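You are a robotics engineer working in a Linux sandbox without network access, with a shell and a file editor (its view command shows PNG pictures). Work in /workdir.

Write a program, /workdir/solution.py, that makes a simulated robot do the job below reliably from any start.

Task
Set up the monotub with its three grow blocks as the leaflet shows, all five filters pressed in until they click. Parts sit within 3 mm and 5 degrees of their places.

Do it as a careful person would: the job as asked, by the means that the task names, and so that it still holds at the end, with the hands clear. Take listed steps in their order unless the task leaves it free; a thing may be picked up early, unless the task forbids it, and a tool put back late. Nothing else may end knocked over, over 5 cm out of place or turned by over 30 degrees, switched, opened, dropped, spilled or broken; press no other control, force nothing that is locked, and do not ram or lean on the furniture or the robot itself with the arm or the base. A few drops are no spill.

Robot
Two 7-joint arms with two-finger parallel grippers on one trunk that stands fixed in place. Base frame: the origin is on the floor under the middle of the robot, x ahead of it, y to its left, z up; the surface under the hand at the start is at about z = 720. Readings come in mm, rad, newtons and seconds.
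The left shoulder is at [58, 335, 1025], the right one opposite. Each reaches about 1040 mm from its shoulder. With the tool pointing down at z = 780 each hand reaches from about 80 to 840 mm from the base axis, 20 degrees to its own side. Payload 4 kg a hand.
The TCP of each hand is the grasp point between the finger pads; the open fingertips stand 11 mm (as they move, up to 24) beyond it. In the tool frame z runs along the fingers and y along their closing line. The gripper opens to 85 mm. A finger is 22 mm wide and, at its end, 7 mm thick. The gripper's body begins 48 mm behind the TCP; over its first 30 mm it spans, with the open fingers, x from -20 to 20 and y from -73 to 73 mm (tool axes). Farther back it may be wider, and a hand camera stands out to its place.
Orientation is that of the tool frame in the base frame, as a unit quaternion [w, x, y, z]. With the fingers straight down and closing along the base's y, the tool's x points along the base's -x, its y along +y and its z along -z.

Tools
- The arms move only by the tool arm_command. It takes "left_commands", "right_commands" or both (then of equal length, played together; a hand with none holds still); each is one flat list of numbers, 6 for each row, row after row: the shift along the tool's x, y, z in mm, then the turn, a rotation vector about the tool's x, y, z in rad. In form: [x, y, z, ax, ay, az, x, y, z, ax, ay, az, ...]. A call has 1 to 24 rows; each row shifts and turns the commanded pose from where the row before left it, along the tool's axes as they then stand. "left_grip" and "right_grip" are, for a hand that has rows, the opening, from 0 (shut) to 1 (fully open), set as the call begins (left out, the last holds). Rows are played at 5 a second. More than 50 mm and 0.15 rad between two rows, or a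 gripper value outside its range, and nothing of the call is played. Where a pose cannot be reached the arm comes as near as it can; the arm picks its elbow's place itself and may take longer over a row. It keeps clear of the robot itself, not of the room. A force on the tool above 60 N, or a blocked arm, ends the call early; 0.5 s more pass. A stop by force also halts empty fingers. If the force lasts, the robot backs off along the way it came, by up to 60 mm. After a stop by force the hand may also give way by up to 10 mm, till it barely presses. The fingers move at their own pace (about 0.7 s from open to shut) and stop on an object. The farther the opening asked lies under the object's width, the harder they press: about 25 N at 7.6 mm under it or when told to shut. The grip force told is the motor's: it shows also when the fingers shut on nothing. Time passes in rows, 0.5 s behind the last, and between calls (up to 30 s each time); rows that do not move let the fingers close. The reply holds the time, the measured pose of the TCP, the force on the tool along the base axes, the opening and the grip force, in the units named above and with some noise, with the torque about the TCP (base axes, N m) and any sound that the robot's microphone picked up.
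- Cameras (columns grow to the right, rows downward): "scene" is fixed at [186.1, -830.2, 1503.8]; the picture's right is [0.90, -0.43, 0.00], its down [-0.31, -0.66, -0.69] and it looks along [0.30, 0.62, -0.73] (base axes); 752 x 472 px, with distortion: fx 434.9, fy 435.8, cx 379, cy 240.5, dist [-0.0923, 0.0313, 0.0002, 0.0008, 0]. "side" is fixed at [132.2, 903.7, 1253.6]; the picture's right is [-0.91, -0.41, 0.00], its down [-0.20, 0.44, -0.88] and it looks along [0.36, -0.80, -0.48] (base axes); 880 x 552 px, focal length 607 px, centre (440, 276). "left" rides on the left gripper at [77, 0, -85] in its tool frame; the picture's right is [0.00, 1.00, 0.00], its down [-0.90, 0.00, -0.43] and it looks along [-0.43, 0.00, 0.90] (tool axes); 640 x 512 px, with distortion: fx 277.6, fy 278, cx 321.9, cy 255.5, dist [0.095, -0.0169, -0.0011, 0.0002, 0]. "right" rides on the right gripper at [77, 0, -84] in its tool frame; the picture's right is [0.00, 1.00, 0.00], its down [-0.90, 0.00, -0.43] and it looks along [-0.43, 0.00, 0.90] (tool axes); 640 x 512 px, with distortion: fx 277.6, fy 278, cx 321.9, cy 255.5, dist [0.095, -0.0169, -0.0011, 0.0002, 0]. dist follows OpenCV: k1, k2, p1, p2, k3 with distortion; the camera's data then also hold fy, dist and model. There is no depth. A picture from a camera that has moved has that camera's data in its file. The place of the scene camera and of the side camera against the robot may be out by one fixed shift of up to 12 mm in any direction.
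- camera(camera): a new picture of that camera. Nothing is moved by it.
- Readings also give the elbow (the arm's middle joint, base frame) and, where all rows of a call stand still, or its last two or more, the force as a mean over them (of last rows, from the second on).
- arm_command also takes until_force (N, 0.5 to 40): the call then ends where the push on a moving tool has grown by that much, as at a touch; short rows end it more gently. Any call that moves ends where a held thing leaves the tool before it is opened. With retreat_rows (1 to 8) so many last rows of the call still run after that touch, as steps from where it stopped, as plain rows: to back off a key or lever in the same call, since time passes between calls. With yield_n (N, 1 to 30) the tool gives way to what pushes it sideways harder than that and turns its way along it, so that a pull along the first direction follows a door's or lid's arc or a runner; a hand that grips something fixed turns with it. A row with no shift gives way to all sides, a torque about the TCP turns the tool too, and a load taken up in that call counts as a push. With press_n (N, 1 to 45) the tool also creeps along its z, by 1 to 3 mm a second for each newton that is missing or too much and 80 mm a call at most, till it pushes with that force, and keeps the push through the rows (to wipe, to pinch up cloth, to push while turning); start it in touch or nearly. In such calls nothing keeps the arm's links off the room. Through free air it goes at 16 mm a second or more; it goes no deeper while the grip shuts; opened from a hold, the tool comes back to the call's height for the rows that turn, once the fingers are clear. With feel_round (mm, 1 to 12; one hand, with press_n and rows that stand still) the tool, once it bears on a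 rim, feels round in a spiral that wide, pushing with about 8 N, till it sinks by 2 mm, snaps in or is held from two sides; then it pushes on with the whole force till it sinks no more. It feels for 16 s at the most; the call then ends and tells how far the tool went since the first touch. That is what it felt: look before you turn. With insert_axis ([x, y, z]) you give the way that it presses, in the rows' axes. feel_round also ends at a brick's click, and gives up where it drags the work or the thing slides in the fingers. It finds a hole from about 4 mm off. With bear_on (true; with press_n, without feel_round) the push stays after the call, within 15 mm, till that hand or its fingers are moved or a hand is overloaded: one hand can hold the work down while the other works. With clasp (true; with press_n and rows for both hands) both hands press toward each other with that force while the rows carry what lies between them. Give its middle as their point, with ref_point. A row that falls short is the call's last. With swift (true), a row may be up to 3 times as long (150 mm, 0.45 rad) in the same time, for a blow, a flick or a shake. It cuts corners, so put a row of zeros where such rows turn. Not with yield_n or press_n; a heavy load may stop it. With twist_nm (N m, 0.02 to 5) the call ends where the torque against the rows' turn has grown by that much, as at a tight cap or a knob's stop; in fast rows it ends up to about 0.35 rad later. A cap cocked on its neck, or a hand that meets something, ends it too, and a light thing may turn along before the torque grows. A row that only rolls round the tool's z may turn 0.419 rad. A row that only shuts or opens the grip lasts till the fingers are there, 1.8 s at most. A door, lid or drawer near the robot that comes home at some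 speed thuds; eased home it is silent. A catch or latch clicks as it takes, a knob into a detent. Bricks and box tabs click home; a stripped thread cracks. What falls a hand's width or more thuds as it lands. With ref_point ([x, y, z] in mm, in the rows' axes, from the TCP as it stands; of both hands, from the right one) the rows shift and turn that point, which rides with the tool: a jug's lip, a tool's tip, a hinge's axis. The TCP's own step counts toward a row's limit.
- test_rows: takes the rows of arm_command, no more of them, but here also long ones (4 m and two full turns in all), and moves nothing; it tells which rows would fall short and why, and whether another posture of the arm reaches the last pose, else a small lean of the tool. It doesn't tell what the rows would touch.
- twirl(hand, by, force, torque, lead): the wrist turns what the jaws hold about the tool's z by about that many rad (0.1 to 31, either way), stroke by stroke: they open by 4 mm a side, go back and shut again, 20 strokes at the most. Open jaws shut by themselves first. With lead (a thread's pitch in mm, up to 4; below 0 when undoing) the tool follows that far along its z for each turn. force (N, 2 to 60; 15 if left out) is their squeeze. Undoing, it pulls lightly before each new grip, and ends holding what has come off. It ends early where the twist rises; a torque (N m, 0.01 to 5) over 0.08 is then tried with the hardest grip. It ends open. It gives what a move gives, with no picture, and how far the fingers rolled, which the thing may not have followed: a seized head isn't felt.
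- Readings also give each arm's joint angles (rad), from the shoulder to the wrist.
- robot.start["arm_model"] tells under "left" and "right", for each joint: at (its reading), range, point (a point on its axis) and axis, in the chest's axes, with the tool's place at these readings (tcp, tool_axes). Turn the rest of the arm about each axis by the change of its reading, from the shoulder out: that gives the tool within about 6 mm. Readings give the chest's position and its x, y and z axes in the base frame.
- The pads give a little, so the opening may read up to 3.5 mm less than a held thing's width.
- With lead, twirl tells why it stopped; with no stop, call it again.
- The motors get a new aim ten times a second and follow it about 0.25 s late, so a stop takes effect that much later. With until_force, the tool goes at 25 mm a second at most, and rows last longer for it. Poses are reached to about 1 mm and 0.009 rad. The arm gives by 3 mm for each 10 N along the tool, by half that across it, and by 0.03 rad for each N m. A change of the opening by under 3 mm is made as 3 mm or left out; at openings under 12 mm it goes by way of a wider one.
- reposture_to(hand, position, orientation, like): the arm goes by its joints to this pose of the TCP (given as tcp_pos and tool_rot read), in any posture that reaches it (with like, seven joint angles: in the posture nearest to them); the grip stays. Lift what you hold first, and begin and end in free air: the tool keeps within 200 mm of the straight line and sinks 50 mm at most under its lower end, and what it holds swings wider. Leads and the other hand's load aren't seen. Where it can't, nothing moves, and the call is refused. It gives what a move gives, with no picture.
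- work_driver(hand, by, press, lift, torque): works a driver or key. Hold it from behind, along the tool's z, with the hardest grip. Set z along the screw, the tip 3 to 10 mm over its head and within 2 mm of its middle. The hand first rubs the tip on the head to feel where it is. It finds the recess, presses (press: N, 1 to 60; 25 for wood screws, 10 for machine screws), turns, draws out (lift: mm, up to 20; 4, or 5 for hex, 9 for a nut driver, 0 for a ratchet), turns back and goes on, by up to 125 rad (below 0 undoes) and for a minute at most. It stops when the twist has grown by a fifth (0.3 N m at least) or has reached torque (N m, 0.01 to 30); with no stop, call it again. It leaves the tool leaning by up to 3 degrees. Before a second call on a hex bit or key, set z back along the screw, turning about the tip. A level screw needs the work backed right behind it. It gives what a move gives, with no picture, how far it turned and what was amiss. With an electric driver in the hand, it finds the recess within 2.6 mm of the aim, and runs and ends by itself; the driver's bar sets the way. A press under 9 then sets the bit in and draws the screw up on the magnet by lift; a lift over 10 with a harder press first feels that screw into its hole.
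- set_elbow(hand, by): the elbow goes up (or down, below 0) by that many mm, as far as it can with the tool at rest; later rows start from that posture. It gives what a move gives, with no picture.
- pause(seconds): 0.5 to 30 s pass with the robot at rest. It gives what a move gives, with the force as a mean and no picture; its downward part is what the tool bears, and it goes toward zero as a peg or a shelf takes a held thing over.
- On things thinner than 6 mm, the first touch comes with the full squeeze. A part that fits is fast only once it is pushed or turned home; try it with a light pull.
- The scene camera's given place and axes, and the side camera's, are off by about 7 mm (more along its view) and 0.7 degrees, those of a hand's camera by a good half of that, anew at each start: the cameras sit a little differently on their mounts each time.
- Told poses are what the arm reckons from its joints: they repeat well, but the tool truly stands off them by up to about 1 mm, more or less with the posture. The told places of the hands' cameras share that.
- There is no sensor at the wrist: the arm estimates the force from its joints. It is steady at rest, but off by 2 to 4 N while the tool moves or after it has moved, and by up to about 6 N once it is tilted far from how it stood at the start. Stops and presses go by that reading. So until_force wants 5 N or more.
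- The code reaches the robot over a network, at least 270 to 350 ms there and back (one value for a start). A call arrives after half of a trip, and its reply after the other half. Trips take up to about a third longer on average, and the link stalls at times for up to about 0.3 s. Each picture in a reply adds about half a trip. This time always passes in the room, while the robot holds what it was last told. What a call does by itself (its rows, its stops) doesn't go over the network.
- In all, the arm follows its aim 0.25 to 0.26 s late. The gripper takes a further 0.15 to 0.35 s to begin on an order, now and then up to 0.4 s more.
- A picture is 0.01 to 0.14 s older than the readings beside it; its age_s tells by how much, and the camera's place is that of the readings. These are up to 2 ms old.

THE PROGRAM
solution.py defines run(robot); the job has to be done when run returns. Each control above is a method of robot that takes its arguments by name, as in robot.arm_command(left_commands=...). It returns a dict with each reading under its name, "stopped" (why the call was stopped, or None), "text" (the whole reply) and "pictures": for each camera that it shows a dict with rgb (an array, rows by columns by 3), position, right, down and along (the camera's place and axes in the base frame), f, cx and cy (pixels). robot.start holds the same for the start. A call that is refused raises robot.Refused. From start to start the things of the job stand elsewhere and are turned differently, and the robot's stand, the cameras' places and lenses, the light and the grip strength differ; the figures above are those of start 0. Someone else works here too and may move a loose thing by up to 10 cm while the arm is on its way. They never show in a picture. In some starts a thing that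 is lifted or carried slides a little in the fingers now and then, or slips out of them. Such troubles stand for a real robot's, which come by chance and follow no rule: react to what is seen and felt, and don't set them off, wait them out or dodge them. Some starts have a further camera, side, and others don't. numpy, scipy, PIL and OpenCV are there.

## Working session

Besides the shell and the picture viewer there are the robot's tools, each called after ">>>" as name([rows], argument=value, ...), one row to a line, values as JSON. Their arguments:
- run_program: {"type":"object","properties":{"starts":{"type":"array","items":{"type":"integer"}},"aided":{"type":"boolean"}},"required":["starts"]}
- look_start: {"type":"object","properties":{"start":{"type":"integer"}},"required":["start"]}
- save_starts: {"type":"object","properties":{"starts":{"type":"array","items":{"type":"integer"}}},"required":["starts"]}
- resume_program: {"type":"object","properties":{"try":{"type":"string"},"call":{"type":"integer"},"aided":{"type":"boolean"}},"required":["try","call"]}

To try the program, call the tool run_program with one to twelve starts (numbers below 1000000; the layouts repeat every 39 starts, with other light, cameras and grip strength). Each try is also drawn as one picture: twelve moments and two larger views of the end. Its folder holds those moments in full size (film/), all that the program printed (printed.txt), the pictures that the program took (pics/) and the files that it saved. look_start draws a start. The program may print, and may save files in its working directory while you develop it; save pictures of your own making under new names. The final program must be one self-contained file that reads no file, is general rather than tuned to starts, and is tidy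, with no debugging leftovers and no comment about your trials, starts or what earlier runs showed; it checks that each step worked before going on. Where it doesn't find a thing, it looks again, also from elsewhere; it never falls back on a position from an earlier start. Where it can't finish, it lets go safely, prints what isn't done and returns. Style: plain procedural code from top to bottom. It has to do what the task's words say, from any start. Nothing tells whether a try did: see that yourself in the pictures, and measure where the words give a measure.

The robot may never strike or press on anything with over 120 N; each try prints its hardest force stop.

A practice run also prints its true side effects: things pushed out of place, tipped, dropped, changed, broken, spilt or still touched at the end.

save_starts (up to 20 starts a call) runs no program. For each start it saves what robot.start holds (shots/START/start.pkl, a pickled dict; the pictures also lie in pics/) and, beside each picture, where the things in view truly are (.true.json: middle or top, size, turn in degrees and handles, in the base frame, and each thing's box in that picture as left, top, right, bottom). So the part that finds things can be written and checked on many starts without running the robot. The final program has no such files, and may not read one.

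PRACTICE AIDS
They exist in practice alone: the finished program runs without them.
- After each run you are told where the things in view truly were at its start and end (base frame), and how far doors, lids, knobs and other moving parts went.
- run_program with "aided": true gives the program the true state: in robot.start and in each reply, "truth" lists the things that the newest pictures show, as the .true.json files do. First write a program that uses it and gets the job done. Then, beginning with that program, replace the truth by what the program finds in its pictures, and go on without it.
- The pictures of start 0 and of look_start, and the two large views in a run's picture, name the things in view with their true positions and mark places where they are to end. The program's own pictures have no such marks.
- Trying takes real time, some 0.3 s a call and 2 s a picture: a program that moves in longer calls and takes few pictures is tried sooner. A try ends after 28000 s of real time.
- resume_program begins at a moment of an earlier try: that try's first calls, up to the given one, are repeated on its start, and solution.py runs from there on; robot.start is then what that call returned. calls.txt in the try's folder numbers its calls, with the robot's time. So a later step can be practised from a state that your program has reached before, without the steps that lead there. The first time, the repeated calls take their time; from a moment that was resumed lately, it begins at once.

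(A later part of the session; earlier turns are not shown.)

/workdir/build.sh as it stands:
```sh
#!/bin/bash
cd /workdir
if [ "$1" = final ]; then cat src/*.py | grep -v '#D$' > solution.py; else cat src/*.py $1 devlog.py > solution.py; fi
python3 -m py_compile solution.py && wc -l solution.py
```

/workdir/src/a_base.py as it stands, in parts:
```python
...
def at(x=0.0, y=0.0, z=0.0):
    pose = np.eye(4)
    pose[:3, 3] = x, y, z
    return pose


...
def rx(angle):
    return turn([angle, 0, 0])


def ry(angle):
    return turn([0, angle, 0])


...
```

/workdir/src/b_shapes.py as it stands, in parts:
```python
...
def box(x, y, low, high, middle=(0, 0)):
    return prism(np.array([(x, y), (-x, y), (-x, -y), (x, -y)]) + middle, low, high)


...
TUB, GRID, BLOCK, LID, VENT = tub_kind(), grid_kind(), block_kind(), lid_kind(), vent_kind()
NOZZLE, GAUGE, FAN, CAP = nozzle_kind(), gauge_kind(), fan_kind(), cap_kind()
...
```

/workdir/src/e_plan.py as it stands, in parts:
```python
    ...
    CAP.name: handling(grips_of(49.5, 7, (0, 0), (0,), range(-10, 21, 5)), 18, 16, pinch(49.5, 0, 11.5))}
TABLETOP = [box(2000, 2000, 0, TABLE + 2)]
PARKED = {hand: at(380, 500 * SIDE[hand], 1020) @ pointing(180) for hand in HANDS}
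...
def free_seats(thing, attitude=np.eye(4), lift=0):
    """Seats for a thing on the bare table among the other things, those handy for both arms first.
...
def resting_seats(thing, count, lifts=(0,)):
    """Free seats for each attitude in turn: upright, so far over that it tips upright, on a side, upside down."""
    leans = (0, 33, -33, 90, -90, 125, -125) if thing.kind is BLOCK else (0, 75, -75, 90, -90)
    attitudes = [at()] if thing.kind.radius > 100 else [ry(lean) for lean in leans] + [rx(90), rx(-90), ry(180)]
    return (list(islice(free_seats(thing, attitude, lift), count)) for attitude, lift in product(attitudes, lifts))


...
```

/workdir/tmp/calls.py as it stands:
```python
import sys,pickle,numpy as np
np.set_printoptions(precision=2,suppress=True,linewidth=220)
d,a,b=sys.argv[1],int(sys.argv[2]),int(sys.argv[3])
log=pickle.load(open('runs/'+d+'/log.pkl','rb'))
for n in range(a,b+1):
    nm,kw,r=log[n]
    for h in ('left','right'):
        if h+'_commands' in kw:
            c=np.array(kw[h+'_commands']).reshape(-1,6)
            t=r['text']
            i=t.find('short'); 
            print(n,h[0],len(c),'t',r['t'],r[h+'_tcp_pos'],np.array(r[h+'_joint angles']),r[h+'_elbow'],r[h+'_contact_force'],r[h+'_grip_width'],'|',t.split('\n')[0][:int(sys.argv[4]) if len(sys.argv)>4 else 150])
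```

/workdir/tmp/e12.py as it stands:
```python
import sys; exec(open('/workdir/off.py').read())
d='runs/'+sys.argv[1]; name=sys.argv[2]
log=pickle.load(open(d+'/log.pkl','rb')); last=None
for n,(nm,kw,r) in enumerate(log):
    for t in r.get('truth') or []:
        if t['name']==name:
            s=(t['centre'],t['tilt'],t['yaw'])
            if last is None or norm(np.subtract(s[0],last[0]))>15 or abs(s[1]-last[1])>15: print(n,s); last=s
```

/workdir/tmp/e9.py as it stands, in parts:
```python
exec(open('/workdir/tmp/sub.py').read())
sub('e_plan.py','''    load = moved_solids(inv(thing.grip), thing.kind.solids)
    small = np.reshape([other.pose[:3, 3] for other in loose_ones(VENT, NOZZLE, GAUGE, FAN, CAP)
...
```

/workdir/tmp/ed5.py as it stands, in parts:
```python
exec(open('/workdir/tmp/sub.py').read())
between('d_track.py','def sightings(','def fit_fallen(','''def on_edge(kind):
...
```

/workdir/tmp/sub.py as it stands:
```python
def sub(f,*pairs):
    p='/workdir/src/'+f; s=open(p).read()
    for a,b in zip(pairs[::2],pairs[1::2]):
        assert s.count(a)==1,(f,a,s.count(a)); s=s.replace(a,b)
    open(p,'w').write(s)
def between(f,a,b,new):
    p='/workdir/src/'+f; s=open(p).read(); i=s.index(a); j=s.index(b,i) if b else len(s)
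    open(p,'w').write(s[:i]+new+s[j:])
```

```bash
cd /workdir; for s in 4 8 10 12 14; do echo == $s; grep -E "TOPPLE|EXAMINED|SETBACK|aside|HEARD|SITS" runs/036_start$s/log.txt | cut -c1-110 | sed 's/ t[0-9]* / /' | awk '/EXAMINED/{n++} n>=4 || /SETBACK/'; done
```

```text
== 4
211 EXAMINED humidity gauge (578.9 -552.5 746.4 | -179.8 -0.9 159.2) 0.93
219 EXAMINED fan (660.2 -280.9 743.8 | -179.7 0.0 -29.3) 0.84
227 EXAMINED fan filter (491.5 -604.1 739.2 | 169.7 2.7 22.0) 0.67
227 TOPPLED
236 aside (529.1 6.3 741.0 | 0.0 -75.0 150.0) [-207.   61.    1.] 77.9
268 EXAMINED humidity gauge (501.0 19.9 720.0 | 0.0 0.0 5.0) 0.84
295 SITS humidity gauge (0.0 -0.1 0.2 | -0.2 0.5 -0.1) 0.95 84
305 aside (530.0 5.8 744.1 | 0.0 -75.0 150.0) [-210.   60.   -1.] 67.6
348 EXAMINED fan (538.0 2.2 744.4 | 78.2 89.0 48.0) 0.69
357 aside (500.0 11.6 744.1 | 0.0 -75.0 90.0) [90. 30. -1.] 11.1
387 EXAMINED fan (501.2 3.3 744.4 | 89.5 -0.3 0.1) 0.87
396 aside (494.2 10.0 744.1 | -0.0 75.0 -60.0) [-60. -32.   1.] 11.4
426 EXAMINED fan (497.7 3.3 744.0 | 89.8 0.2 29.8) 0.83
435 aside (494.2 10.0 744.1 | -0.0 75.0 -60.0) [-60. -32.  -0.] 11.3
466 EXAMINED fan (498.3 3.6 744.3 | 89.4 -0.7 31.9) 0.72
476 aside (494.2 10.0 744.1 | -0.0 75.0 -60.0) [-59. -32.   0.] 11.4
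506 EXAMINED fan (497.7 3.8 744.6 | 90.0 -0.3 30.1) 0.82
515 aside (494.2 10.0 744.1 | -0.0 75.0 -60.0) [-60. -32.   0.] 11.3
545 EXAMINED fan (498.3 3.6 744.1 | 89.7 -0.1 30.5) 0.81
554 aside (494.2 10.0 744.1 | -0.0 75.0 -60.0) [-61. -31.   1.] 11.3
584 EXAMINED fan (498.5 2.8 744.9 | 90.1 0.1 30.1) 0.79
593 aside (494.2 10.0 744.1 | -0.0 75.0 -60.0) [-60. -31.   0.] 11.3
623 EXAMINED fan (497.4 3.3 744.7 | 89.7 0.5 30.6) 0.82
632 aside (494.2 10.0 744.1 | -0.0 75.0 -60.0) [-60. -32.  -0.] 11.3
662 EXAMINED fan (498.4 3.2 744.6 | 90.0 -0.1 30.0) 0.8
671 aside (494.2 10.0 744.1 | -0.0 75.0 -60.0) [-60. -31.   0.] 11.3
702 EXAMINED fan (499.2 3.9 745.1 | 89.6 0.0 31.1) 0.69
712 aside (494.2 10.0 744.1 | -0.0 75.0 -60.0) [-60. -32.   0.] 11.5
743 EXAMINED fan (498.5 3.0 745.0 | 90.5 0.3 31.0) 0.67
753 aside (494.2 10.0 744.1 | -0.0 75.0 -60.0) [-60. -31.  -0.] 11.2
== 8
184 EXAMINED humidity gauge (539.5 -369.9 746.3 | 179.4 -0.1 -19.4) 0.96
193 EXAMINED fan (367.7 -587.1 720.0 | 0.0 0.0 15.6) 0.85
201 EXAMINED fan filter (699.8 -79.9 738.7 | 179.9 -2.1 -179.7) 0.67
201 TOPPLED
210 aside (367.4 120.0 741.0 | 0.0 -75.0 180.0) [-181.   58.   -0.] 63.0
243 EXAMINED humidity gauge (337.8 115.7 720.0 | 0.0 0.0 1.6) 0.91
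266 SITS humidity gauge (-0.1 0.0 0.1 | 0.9 0.1 0.8) 0.94 84
286 SITS fan (0.0 0.1 0.0 | -0.1 -1.0 -0.7) 0.83 101
296 aside (370.9 120.0 742.8 | 0.0 -75.0 180.0) [-183.   59.   -1.] 66.3
329 EXAMINED fan filter (339.6 115.6 720.0 | 0.0 0.0 1.4) 0.89
374 SITS fan filter (0.1 0.1 0.2 | -0.3 -1.0 0.4) 0.94 84
== 10
212 EXAMINED humidity gauge (620.2 -161.0 746.0 | 179.8 -0.4 -135.6) 0.94
221 EXAMINED fan (660.7 -16.2 744.2 | -179.6 0.1 0.4) 0.79
230 EXAMINED fan filter (617.3 -359.7 740.7 | 178.7 16.5 175.0) 0.62
230 TOPPLED
239 aside (470.9 -286.3 741.0 | -44.0 -68.9 16.0) [-50.  56. -27.] 84.3
277 EXAMINED humidity gauge (495.9 -295.2 720.0 | 0.0 0.0 -3.8) 0.99
298 SITS humidity gauge (0.6 0.4 0.1 | 0.9 -0.3 0.3) 0.95 84
307 aside (660.0 -11.6 744.1 | 0.0 -75.0 -90.0) [-89.  59.   1.] 67.1
360 EXAMINED fan (660.2 -3.9 744.8 | -89.7 0.2 -0.2) 0.76
369 aside (660.0 0.0 720.0 | 0.0 0.0 90.0) [90. 40.  0.] 20.3
402 EXAMINED fan (660.7 1.4 720.0 | 0.0 0.0 0.0) 0.76
424 SITS fan (-0.5 -0.0 1.3 | 0.3 0.4 0.3) 0.71 101
438 aside (468.1 -284.7 744.9 | -90.0 -75.0 60.0) [-57.  57. -28.] 84.8
439 SETBACK the fan filter slipped out of the fingers
464 EXAMINED fan filter (593.4 -481.3 720.0 | 0.0 0.0 -6.7) 0.96
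505 SITS fan filter (-0.3 -0.0 0.5 | -0.2 -0.5 0.5) 0.95 84
== 12
214 EXAMINED humidity gauge (464.3 -455.5 720.0 | 0.0 0.0 -7.2) 0.98
222 EXAMINED fan (663.0 -365.7 744.4 | 179.7 -0.3 -60.0) 0.76
231 EXAMINED fan filter (698.8 39.6 739.2 | 179.1 1.3 105.2) 0.68
231 TOPPLED
254 SITS humidity gauge (-0.5 -0.0 0.3 | -0.2 0.9 -0.1) 0.95 84
264 aside (660.0 -91.6 744.1 | 0.0 75.0 90.0) [-89.  43.   1.] 28.9
296 EXAMINED fan (659.8 -97.0 744.5 | -89.6 0.3 -0.2) 0.73
305 aside (454.2 -270.0 744.1 | 0.0 -75.0 120.0) [-240.   30.   -0.] 14.7
338 EXAMINED fan (458.7 -277.1 745.1 | 89.6 -0.2 30.6) 0.74
347 aside (660.0 -40.0 720.0 | 0.0 0.0 -90.0) [-91.  45.   0.] 31.4
379 EXAMINED fan (660.4 -39.8 720.0 | 0.0 0.0 -0.5) 0.8
399 SITS fan (0.5 -0.0 0.4 | -0.1 -0.7 0.2) 0.79 101
409 aside (660.0 -9.1 742.8 | 0.0 -75.0 -90.0) [-89.  61.   1.] 103.1
444 EXAMINED fan filter (661.4 -29.2 720.0 | 0.0 0.0 6.1) 0.98
478 SITS fan filter (-0.3 -0.2 0.2 | 0.1 -0.5 -0.2) 0.95 84
== 14
84 SETBACK the fan filter is not as it was
188 EXAMINED humidity gauge (774.4 -2.2 746.3 | 179.8 -0.6 -149.9) 0.92
196 EXAMINED fan (700.3 -240.0 743.3 | -179.4 0.2 -29.9) 0.7
206 EXAMINED fan filter (432.9 -325.2 720.0 | 0.0 0.0 1.6) 0.95
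206 TOPPLED
215 SETBACK the humidity gauge is not as it was
243 EXAMINED humidity gauge (774.4 -2.5 745.6 | -179.6 -0.5 103.5) 0.95
253 aside (586.3 -130.9 741.0 | 0.0 -75.0 -60.0) [-61.  59.  -0.] 89.7
286 EXAMINED humidity gauge (594.5 -147.4 720.0 | 0.0 0.0 -4.7) 0.98
307 SITS humidity gauge (-0.5 0.3 0.0 | -0.2 0.6 -0.3) 0.95 84
317 aside (420.0 -211.6 744.1 | 0.0 -75.0 -90.0) [-90.  60.  -2.] 69.9
349 EXAMINED fan (419.1 -220.3 744.5 | -89.5 0.1 0.7) 0.64
358 aside (420.0 -211.6 744.1 | 0.0 -75.0 -90.0) [-90.  30.  -0.] 12.9
389 EXAMINED fan (420.1 -204.8 744.4 | -89.5 -0.3 -0.3) 0.6
398 aside (420.0 -211.6 744.1 | 0.0 75.0 90.0) [-270.  -32.   -1.] 13.1
429 EXAMINED fan (420.5 -203.7 744.5 | -89.7 -0.4 -0.6) 0.61
438 aside (420.0 -211.6 744.1 | 0.0 75.0 90.0) [-270.  -32.   -0.] 13.1
472 EXAMINED fan (420.2 -203.2 744.2 | -89.1 -0.1 -0.3) 0.59
486 aside (420.0 -211.6 744.1 | 0.0 75.0 90.0) [-270.  -32.   -0.] 13.2
517 EXAMINED fan (419.7 -203.9 744.3 | -89.5 -0.7 0.3) 0.66
526 aside (420.0 -211.6 744.1 | 0.0 75.0 90.0) [-270.  -32.   -1.] 13.2
575 EXAMINED fan (420.3 -205.1 745.5 | -90.3 0.0 -0.3) 0.62
584 aside (420.0 -211.6 744.1 | 0.0 75.0 90.0) [-270.  -31.    0.] 13.0
615 EXAMINED fan (419.3 -204.3 744.7 | -89.3 -0.4 -0.2) 0.62
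624 aside (420.0 -211.6 744.1 | 0.0 75.0 90.0) [-270.  -32.   -0.] 13.2
655 EXAMINED fan (420.2 -203.8 744.3 | -89.3 -0.5 0.0) 0.58
664 aside (420.0 -211.6 744.1 | 0.0 75.0 90.0) [-270.  -32.   -0.] 13.1
707 EXAMINED fan (420.2 -209.7 744.8 | -90.3 -0.6 0.3) 0.6
716 aside (420.0 -211.6 744.1 | 0.0 75.0 90.0) [-270.   12.    1.] 13.9
747 EXAMINED fan (420.3 -212.9 744.7 | -89.5 -0.1 0.3) 0.67
756 aside (420.0 -211.6 744.1 | 0.0 75.0 90.0) [-270.  -32.   -0.] 13.1
787 EXAMINED fan (427.9 -168.0 743.5 | -179.7 0.2 -89.2) 0.68
798 aside (408.4 -200.0 744.1 | 0.0 -75.0 180.0) [180.  60.   1.] 71.8
```

```bash
cd /workdir; export OPENBLAS_NUM_THREADS=1; python3 - <<'E'
exec(open('/workdir/tmp/sub.py').read())
between('e_plan.py',"    leans = (0, 33, -33, 90, -90, 125, -125) if","    return (list(islice(free_seats(thing, attitude, lift)","""    attitudes = [at()] + [ry(side * lean) for lean in LEANS.get(thing.kind.name, ()) for side in (1, -1)]
    attitudes += [rx(90), rx(-90), ry(180)] if thing.kind.name in LEANS else []
""")
sub('e_plan.py',"TABLETOP = [box(","""# The leans in which a fallen part may be let go: first those from which it tips upright.
LEANS = {BLOCK.name: (33, 90, 125), VENT.name: (25, 90), NOZZLE.name: (15, 90), GAUGE.name: (50, 75, 90),
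         FAN.name: (50, 75, 90), CAP.name: (50, 75, 90)}
TABLETOP = [box(""")
E
./build.sh tmp/exp_edge.py
```

```text
2078 solution.py
```

>>> run_program(starts=[4,14,16], aided=true)

```text
start 4: the program ran to its end; ended at 1386 s after 507 calls; force stops 0; side effects: none; picture: runs/037_start4/film.png
truly, at the start (base frame, mm): monotub middle [459.0, -216.0, 785.0], turned 82.0 degrees; drain grid middle [687.0, 139.0, 740.0], turned 120.0 degrees; grow block middle [446.0, 306.0, 750.0], turned -97.0 degrees; grow block middle [505.0, 413.0, 750.0], turned 79.0 degrees; grow block middle [414.0, 185.0, 750.0], turned 143.0 degrees; monotub lid middle [634.0, -566.0, 740.0], turned -88.0 degrees; humidity gauge middle [706.0, -299.0, 733.0], turned 160.0 degrees; mist nozzle middle [459.0, -505.0, 742.0], turned -110.0 degrees; air fan middle [471.0, -766.0, 732.0], turned -166.0 degrees; vent filter middle [389.0, 58.0, 738.0], turned -42.0 degrees; vent filter middle [393.0, -11.0, 738.0], turned -39.0 degrees; vent filter middle [422.0, -410.0, 738.0], turned -23.0 degrees; vent filter middle [486.0, -442.0, 738.0], turned -19.0 degrees; fan filter middle [328.0, -429.0, 729.0], turned -7.0 degrees
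truly, at the end (base frame, mm): monotub middle [519.0, -224.0, 785.0], turned 82.0 degrees; drain grid middle [687.0, 139.0, 740.0], turned 120.0 degrees; grow block middle [446.0, 306.0, 750.0], turned -97.0 degrees; grow block middle [505.0, 413.0, 750.0], turned 79.0 degrees; grow block middle [414.0, 185.0, 750.0], turned 143.0 degrees; monotub lid middle [517.0, -223.0, 860.0], turned -98.0 degrees; humidity gauge middle [571.0, -142.0, 859.0], turned 154.0 degrees; mist nozzle middle [459.0, -505.0, 742.0], turned -110.0 degrees; air fan middle [505.0, -308.0, 866.0], turned -8.0 degrees; vent filter middle [389.0, 58.0, 738.0], turned -42.0 degrees; vent filter middle [393.0, -11.0, 738.0], turned -39.0 degrees; vent filter middle [422.0, -410.0, 738.0], turned -23.0 degrees; vent filter middle [486.0, -442.0, 738.0], turned -19.0 degrees; fan filter middle [505.0, -308.0, 881.0], turned -8.0 degrees
Not in place: drain grid, grow block, grow block, grow block, vent filter, vent filter, vent filter, vent filter, mist nozzle.
cpu 435.7 calls 507

start 14: the program ran to its end; ended at 1444 s after 535 calls; force stops 0; side effects: none; picture: runs/037_start14/film.png
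truly, at the start (base frame, mm): monotub middle [530.0, 33.0, 785.0], turned 34.0 degrees; drain grid middle [776.0, 402.0, 740.0], turned 163.0 degrees; grow block middle [460.0, 599.0, 750.0], turned 69.0 degrees; grow block middle [500.0, 438.0, 750.0], turned -76.0 degrees; grow block middle [469.0, 329.0, 750.0], turned -96.0 degrees; monotub lid middle [707.0, -352.0, 740.0], turned -91.0 degrees; humidity gauge middle [460.0, -191.0, 733.0], turned -163.0 degrees; mist nozzle middle [509.0, -624.0, 742.0], turned 44.0 degrees; air fan middle [464.0, -502.0, 732.0], turned 162.0 degrees; vent filter middle [450.0, 248.0, 738.0], turned -15.0 degrees; vent filter middle [575.0, 250.0, 738.0], turned -20.0 degrees; vent filter middle [520.0, -300.0, 738.0], turned -34.0 degrees; vent filter middle [533.0, -197.0, 738.0], turned -50.0 degrees; fan filter middle [433.0, -325.0, 729.0], turned -121.0 degrees
truly, at the end (base frame, mm): monotub middle [531.0, 34.0, 785.0], turned 34.0 degrees; drain grid middle [776.0, 402.0, 740.0], turned 163.0 degrees; grow block middle [460.0, 599.0, 750.0], turned 69.0 degrees; grow block middle [500.0, 438.0, 750.0], turned -76.0 degrees; grow block middle [469.0, 329.0, 750.0], turned -96.0 degrees; monotub lid middle [532.0, 34.0, 860.0], turned 34.0 degrees; humidity gauge middle [436.0, 20.0, 859.0], turned -177.0 degrees; mist nozzle middle [509.0, -624.0, 742.0], turned 44.0 degrees; air fan middle [602.0, 81.0, 866.0], turned -146.0 degrees; vent filter middle [450.0, 248.0, 738.0], turned -15.0 degrees; vent filter middle [575.0, 250.0, 738.0], turned -20.0 degrees; vent filter middle [520.0, -300.0, 738.0], turned -34.0 degrees; vent filter middle [533.0, -197.0, 738.0], turned -50.0 degrees; fan filter middle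 [602.0, 81.0, 881.0], turned -79.0 degrees
Not in place: drain grid, grow block, grow block, grow block, vent filter, vent filter, vent filter, vent filter, mist nozzle.
cpu 425.2 calls 535

start 16: the program ran to its end; ended at 1696 s after 596 calls; force stops 0; side effects: none; picture: runs/037_start16/film.png
truly, at the start (base frame, mm): monotub middle [500.0, 0.0, 785.0], turned -90.0 degrees; drain grid middle [789.0, 132.0, 740.0], turned 142.0 degrees; grow block middle [694.0, 452.0, 750.0], turned 90.0 degrees; grow block middle [485.0, 483.0, 750.0], turned -84.0 degrees; grow block middle [450.0, 340.0, 750.0], turned 71.0 degrees; monotub lid middle [703.0, -387.0, 740.0], turned -90.0 degrees; humidity gauge middle [487.0, -337.0, 733.0], turned 11.0 degrees; mist nozzle middle [544.0, -446.0, 742.0], turned 159.0 degrees; air fan middle [462.0, -538.0, 732.0], turned -142.0 degrees; vent filter middle [422.0, 198.0, 738.0], turned -56.0 degrees; vent filter middle [533.0, 245.0, 738.0], turned -59.0 degrees; vent filter middle [410.0, -270.0, 738.0], turned -33.0 degrees; vent filter middle [491.0, -238.0, 738.0], turned -27.0 degrees; fan filter middle [414.0, -433.0, 729.0], turned -78.0 degrees
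truly, at the end (base frame, mm): monotub middle [500.0, 0.0, 785.0], turned -90.0 degrees; drain grid middle [789.0, 132.0, 740.0], turned 142.0 degrees; grow block middle [694.0, 452.0, 750.0], turned 90.0 degrees; grow block middle [485.0, 483.0, 750.0], turned -84.0 degrees; grow block middle [450.0, 340.0, 750.0], turned 71.0 degrees; monotub lid middle [499.0, 1.0, 860.0], turned -90.0 degrees; humidity gauge middle [540.0, 89.0, 859.0], turned 106.0 degrees; mist nozzle middle [544.0, -446.0, 742.0], turned 159.0 degrees; air fan middle [500.0, -84.0, 866.0], turned -180.0 degrees; vent filter middle [422.0, 198.0, 738.0], turned -56.0 degrees; vent filter middle [533.0, 245.0, 738.0], turned -59.0 degrees; vent filter middle [410.0, -270.0, 738.0], turned -33.0 degrees; vent filter middle [491.0, -238.0, 738.0], turned -27.0 degrees; fan filter middle [500.0, -84.0, 881.0], turned 56.0 degrees
Not in place: drain grid, grow block, grow block, grow block, vent filter, vent filter, vent filter, vent filter, mist nozzle.
cpu 500.1 calls 596
```

```bash
cd /workdir; for s in 4 14 16; do echo == $s; grep -E "TOPPLE|EXAMINED|SETBACK|aside|HEARD|SITS" runs/037_start$s/log.txt | cut -c1-110 | sed 's/ t[0-9]* / /' | awk '/EXAMINED/{n++} n>=4 || /SETBACK/'; done; awk '$1>=206 && $1<=215' runs/036_start14/log.txt | grep -v tumble | cut -c1-150
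```

```text
== 4
216 EXAMINED humidity gauge (506.1 22.8 720.0 | 0.0 0.0 3.8) 0.81
225 EXAMINED fan (699.6 -151.9 743.7 | 179.9 0.2 90.6) 0.87
233 EXAMINED fan filter (651.3 -524.5 738.2 | -179.7 -1.5 162.2) 0.66
233 TOPPLED
253 SITS humidity gauge (0.1 -0.4 0.1 | -0.2 0.3 -0.3) 0.95 84
262 aside (534.2 10.0 744.1 | -0.0 75.0 -60.0) [-60. -46.   0.] 28.4
293 EXAMINED fan (537.6 2.8 745.1 | 90.0 -0.0 30.6) 0.8
302 aside (532.0 4.6 739.2 | 0.0 50.0 -30.0) [-30. -41.   1.] 18.7
353 EXAMINED fan (539.7 1.9 744.2 | 9.0 89.6 -22.4) 0.82
363 aside (504.6 8.0 739.2 | 0.0 -50.0 60.0) [60. 55.  0.] 50.1
396 EXAMINED fan (504.2 7.7 720.0 | 0.0 0.0 -30.3) 0.72
418 SITS fan (0.6 0.7 1.1 | -0.3 -0.0 -0.4) 0.73 101
428 aside (532.1 4.5 742.8 | 0.0 -75.0 150.0) [-210.   60.   -0.] 74.7
460 EXAMINED fan filter (508.7 25.2 720.0 | 0.0 0.0 -2.0) 0.81
501 SITS fan filter (-0.2 -0.2 0.0 | -0.1 -0.5 0.3) 0.94 84
== 14
90 SETBACK the fan filter is not as it was
200 EXAMINED humidity gauge (780.2 -2.2 745.9 | -179.1 -0.6 59.9) 0.93
209 EXAMINED fan (421.2 -203.3 744.9 | -89.2 -0.1 0.6) 0.65
219 EXAMINED fan filter (432.9 -325.2 720.0 | 0.0 0.0 5.6) 0.94
219 TOPPLED
228 aside (586.3 -130.9 741.0 | 0.0 -75.0 -60.0) [-61.  59.  -0.] 87.9
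261 EXAMINED humidity gauge (604.9 -154.4 720.0 | 0.0 0.0 6.4) 0.97
279 SITS humidity gauge (0.6 -0.2 0.2 | -1.0 -0.2 0.3) 0.94 84
288 aside (420.0 -209.2 739.2 | -0.0 50.0 90.0) [-270.  -25.   -0.] 12.9
337 EXAMINED fan (426.6 -205.1 745.3 | -90.8 0.1 5.3) 0.56
346 aside (420.0 -209.2 739.2 | -0.0 50.0 90.0) [-271.  -40.    0.] 19.2
377 EXAMINED fan (423.4 -199.6 744.6 | -89.5 -0.4 -7.9) 0.6
391 aside (420.0 -209.2 739.2 | -0.0 50.0 90.0) [-270.  -12.   -0.] 13.0
422 EXAMINED fan (420.9 -206.5 745.0 | -89.9 -0.4 0.4) 0.63
431 aside (420.0 -209.2 739.2 | -0.0 50.0 90.0) [-270.  -25.   -0.] 12.9
464 EXAMINED fan (420.2 -211.4 720.0 | 0.0 0.0 -0.2) 0.7
482 SITS fan (0.2 -0.2 0.8 | 0.0 -0.2 -0.4) 0.76 101
529 SITS fan filter (-0.2 0.3 0.9 | 0.4 1.0 0.4) 0.94 84
== 16
232 EXAMINED humidity gauge (736.3 -278.8 746.2 | -179.8 -1.3 163.4) 0.89
241 EXAMINED fan (619.5 319.8 744.2 | 179.0 0.6 30.7) 0.68
250 EXAMINED fan filter (700.6 -44.9 735.8 | 170.1 -6.0 -57.9) 0.57
250 TOPPLED
261 aside (567.4 -240.0 741.0 | 0.0 -75.0 180.0) [180.  61.   0.] 79.3
296 EXAMINED humidity gauge (540.3 -238.7 720.0 | 0.0 0.0 -0.8) 0.98
318 SITS humidity gauge (0.5 -0.1 0.1 | 0.5 -0.4 -0.1) 0.95 84
328 aside (568.4 -240.0 744.1 | 0.0 -75.0 180.0) [180.  62.   0.] 80.9
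370 EXAMINED fan (585.1 -240.3 745.4 | -156.7 -89.8 156.4) 0.6
381 aside (620.0 240.0 720.0 | 0.0 0.0 -90.0) [270. -46.   0.] 37.0
413 EXAMINED fan (619.7 238.6 744.6 | 179.1 0.8 91.2) 0.64
422 aside (568.4 -240.0 744.1 | 0.0 -75.0 180.0) [178.  59.  -0.] 69.7
454 EXAMINED fan (561.1 -240.9 744.9 | 61.4 89.7 61.5) 0.72
463 aside (660.0 -120.0 720.0 | 0.0 0.0 -90.0) [-90.  59.   0.] 68.8
494 EXAMINED fan (660.4 -119.3 720.0 | 0.0 0.0 -0.4) 0.76
512 SITS fan (-0.1 -0.7 0.3 | -0.3 -0.9 -0.4) 0.8 101
522 aside (584.7 -208.1 744.9 | -120.0 90.0 0.0) [-62.  62.   0.] 105.0
555 EXAMINED fan filter (597.9 -246.2 720.0 | 0.0 0.0 -0.2) 0.96
590 SITS fan filter (-0.1 0.9 0.4 | -0.2 -0.6 0.0) 0.94 84
206 t694 search fan filter ('(433.0 -325.2 720.0 | -0.0 0.0 -0.1)', (0.94), (1.77), 336)
206 t694 EXAMINED fan filter (432.9 -325.2 720.0 | 0.0 0.0 1.6) 0.95
206 t694 TOPPLED
206 t694 take humidity gauge right [-285.  -45.    1.] 119.1 68
208 t715 locate humidity gauge (0.0 0.3 0.0 | -0.0 -0.0 1.3) 0.91 59
210 t718 locate humidity gauge (0.5 -0.2 0.0 | -0.0 -0.0 0.9) 0.82 57
212 t721 locate humidity gauge (-1.7 1.6 -0.0 | 0.0 0.0 -0.7) 0.45 57
215 t726 locate humidity gauge (0.0 -0.0 -0.0 | 0.0 0.0 -0.0) 0.0 0
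215 t726 SETBACK the humidity gauge is not as it was
```

```bash
cd /workdir; export OPENBLAS_NUM_THREADS=1; python3 tmp/e12.py 037_start14 'air fan' | tail -22; awk '$1>=279 && $1<=296' runs/037_start14/log.txt | grep -v tumble | cut -c1-170; python3 tmp/calls.py 037_start14 289 296 0 | cut -c1-200;  python3 tmp/e12.py 037_start16 'air fan' | tail -22
```

```text
168 ([424.0, -192.0, 927.0], 79, -178.0)
169 ([419.0, -202.0, 799.0], 79, -179.0)
171 ([421.0, -199.0, 761.0], 78, -179.0)
172 ([422.0, -192.0, 745.0], 90, -179.0)
287 ([422.0, -207.0, 788.0], 90, -179.0)
289 ([420.0, -200.0, 781.0], 50, -180.0)
291 ([421.0, -201.0, 758.0], 66, 180.0)
292 ([426.0, -193.0, 745.0], 90, -175.0)
345 ([426.0, -193.0, 790.0], 90, -175.0)
347 ([420.0, -200.0, 782.0], 49, 179.0)
349 ([420.0, -194.0, 755.0], 78, 179.0)
390 ([426.0, -188.0, 790.0], 90, 173.0)
394 ([420.0, -199.0, 762.0], 79, 180.0)
395 ([421.0, -195.0, 745.0], 90, -180.0)
430 ([421.0, -195.0, 790.0], 90, -180.0)
432 ([420.0, -200.0, 782.0], 50, -180.0)
434 ([421.0, -201.0, 747.0], 50, 180.0)
435 ([420.0, -212.0, 732.0], 0, 180.0)
472 ([421.0, -212.0, 777.0], 0, 180.0)
474 ([602.0, 81.0, 904.0], 1, -146.0)
476 ([602.0, 81.0, 885.0], 1, -146.0)
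477 ([602.0, 81.0, 869.0], 1, -146.0)
279 t852 locate lid (-0.3 0.1 -0.0 | 0.0 -0.0 -0.1) 0.9 204
279 t852 trim right -0.31 0.92 204
279 t852 SITS humidity gauge (0.6 -0.2 0.2 | -1.0 -0.2 0.3) 0.94 84
279 t852 LEVEL humidity gauge (0.5 0.3 -0.0 | -0.0 -0.0 -0.3) 0.95 84
279 t852 take fan right [-270.   14.   -0.] 19.0 68
281 t862 locate fan (-0.3 -0.0 -0.8 | 0.0 -0.7 0.0) 0.62 131
283 t865 locate fan (-0.3 -0.0 -0.1 | -0.0 0.1 -0.0) 0.55 128
285 t868 locate fan (0.2 0.0 -0.0 | -0.0 0.4 -0.0) 0.56 128
286 t871 width 50.0
288 t874 in hand fan (-0.1 -0.1 -1.1 | -0.1 0.2 0.2) 0.66 128
288 t874 aside (420.0 -209.2 739.2 | -0.0 50.0 90.0) [-270.  -25.   -0.] 12.9
290 t877 in hand fan (3.4 0.1 12.0 | -0.1 -15.7 -0.0) 0.71 132
289 r 11 t 877.2 [420.0, -205.2, 792.2] [ 0.09  0.63  0.15  2.15 -0.99  0.65 -0.64] [308.0, -312.9, 1365.1] [1.3, 2.2, 0.5] 50.0 | 
291 r 9 t 881.1 [420.4, -203.0, 769.9] [ 0.45  0.64  0.33  2.13 -0.82  0.5  -1.  ] [290.9, -226.1, 1361.1] [0.5, 0.5, 3.0] 50.0 | 
292 r 3 t 883.1 [420.3, -203.0, 769.9] [ 0.44  0.64  0.33  2.13 -0.82  0.5  -1.  ] [290.9, -227.0, 1361.0] [0.4, 0.4, 3.4] 65.9 | 
293 r 6 t 885.2 [419.7, -203.9, 809.4] [ 0.51  0.55  0.42  2.12 -0.71  0.61 -1.12] [256.0, -226.0, 1383.0] [0.4, 0.3, 0.5] 65.9 | 
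294 r 3 t 887.2 [419.9, -203.8, 809.5] [ 0.52  0.55  0.42  2.11 -0.7   0.61 -1.12] [256.0, -226.0, 1383.0] [0.5, 0.2, 0.5] 81.9 | 
295 r 4 t 888.9 [419.3, -203.6, 854.7] [ 0.58  0.45  0.51  2.07 -0.58  0.73 -1.24] [218.0, -233.2, 1402.0] [-0.1, 2.3, 1.5] 81.9 | 
296 r 5 t 890.8 [420.1, -204.2, 999.8] [ 0.7   0.21  0.61  1.83 -0.31  1.14 -1.54] [132.8, -275.9, 1435.9] [0.0, 1.5, 1.8] 81.9 | 
185 ([620.0, 320.0, 765.0], 178, 120.0)
187 ([620.0, 320.0, 733.0], 178, 121.0)
327 ([620.0, 320.0, 778.0], 180, 121.0)
329 ([601.0, -130.0, 929.0], 96, 169.0)
330 ([580.0, -240.0, 786.0], 74, 0.0)
332 ([574.0, -240.0, 750.0], 93, 176.0)
380 ([573.0, -238.0, 791.0], 90, -135.0)
382 ([606.0, 155.0, 916.0], 166, -105.0)
383 ([620.0, 236.0, 765.0], 178, -89.0)
385 ([621.0, 238.0, 733.0], 179, -89.0)
421 ([619.0, 240.0, 777.0], 180, -89.0)
423 ([585.0, -115.0, 926.0], 101, -163.0)
424 ([580.0, -240.0, 782.0], 76, 2.0)
426 ([575.0, -240.0, 746.0], 91, 141.0)
462 ([573.0, -240.0, 790.0], 90, 44.0)
464 ([654.0, -137.0, 919.0], 13, 78.0)
465 ([658.0, -120.0, 768.0], 1, 90.0)
467 ([660.0, -119.0, 733.0], 1, 90.0)
502 ([660.0, -118.0, 777.0], 0, 90.0)
504 ([498.0, -85.0, 904.0], 1, -179.0)
506 ([499.0, -84.0, 884.0], 1, -179.0)
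507 ([500.0, -84.0, 869.0], 1, -179.0)
```

```bash
cd /workdir; ./build.sh; cp -r src tmp/src_v9
```

```text
2050 solution.py
```

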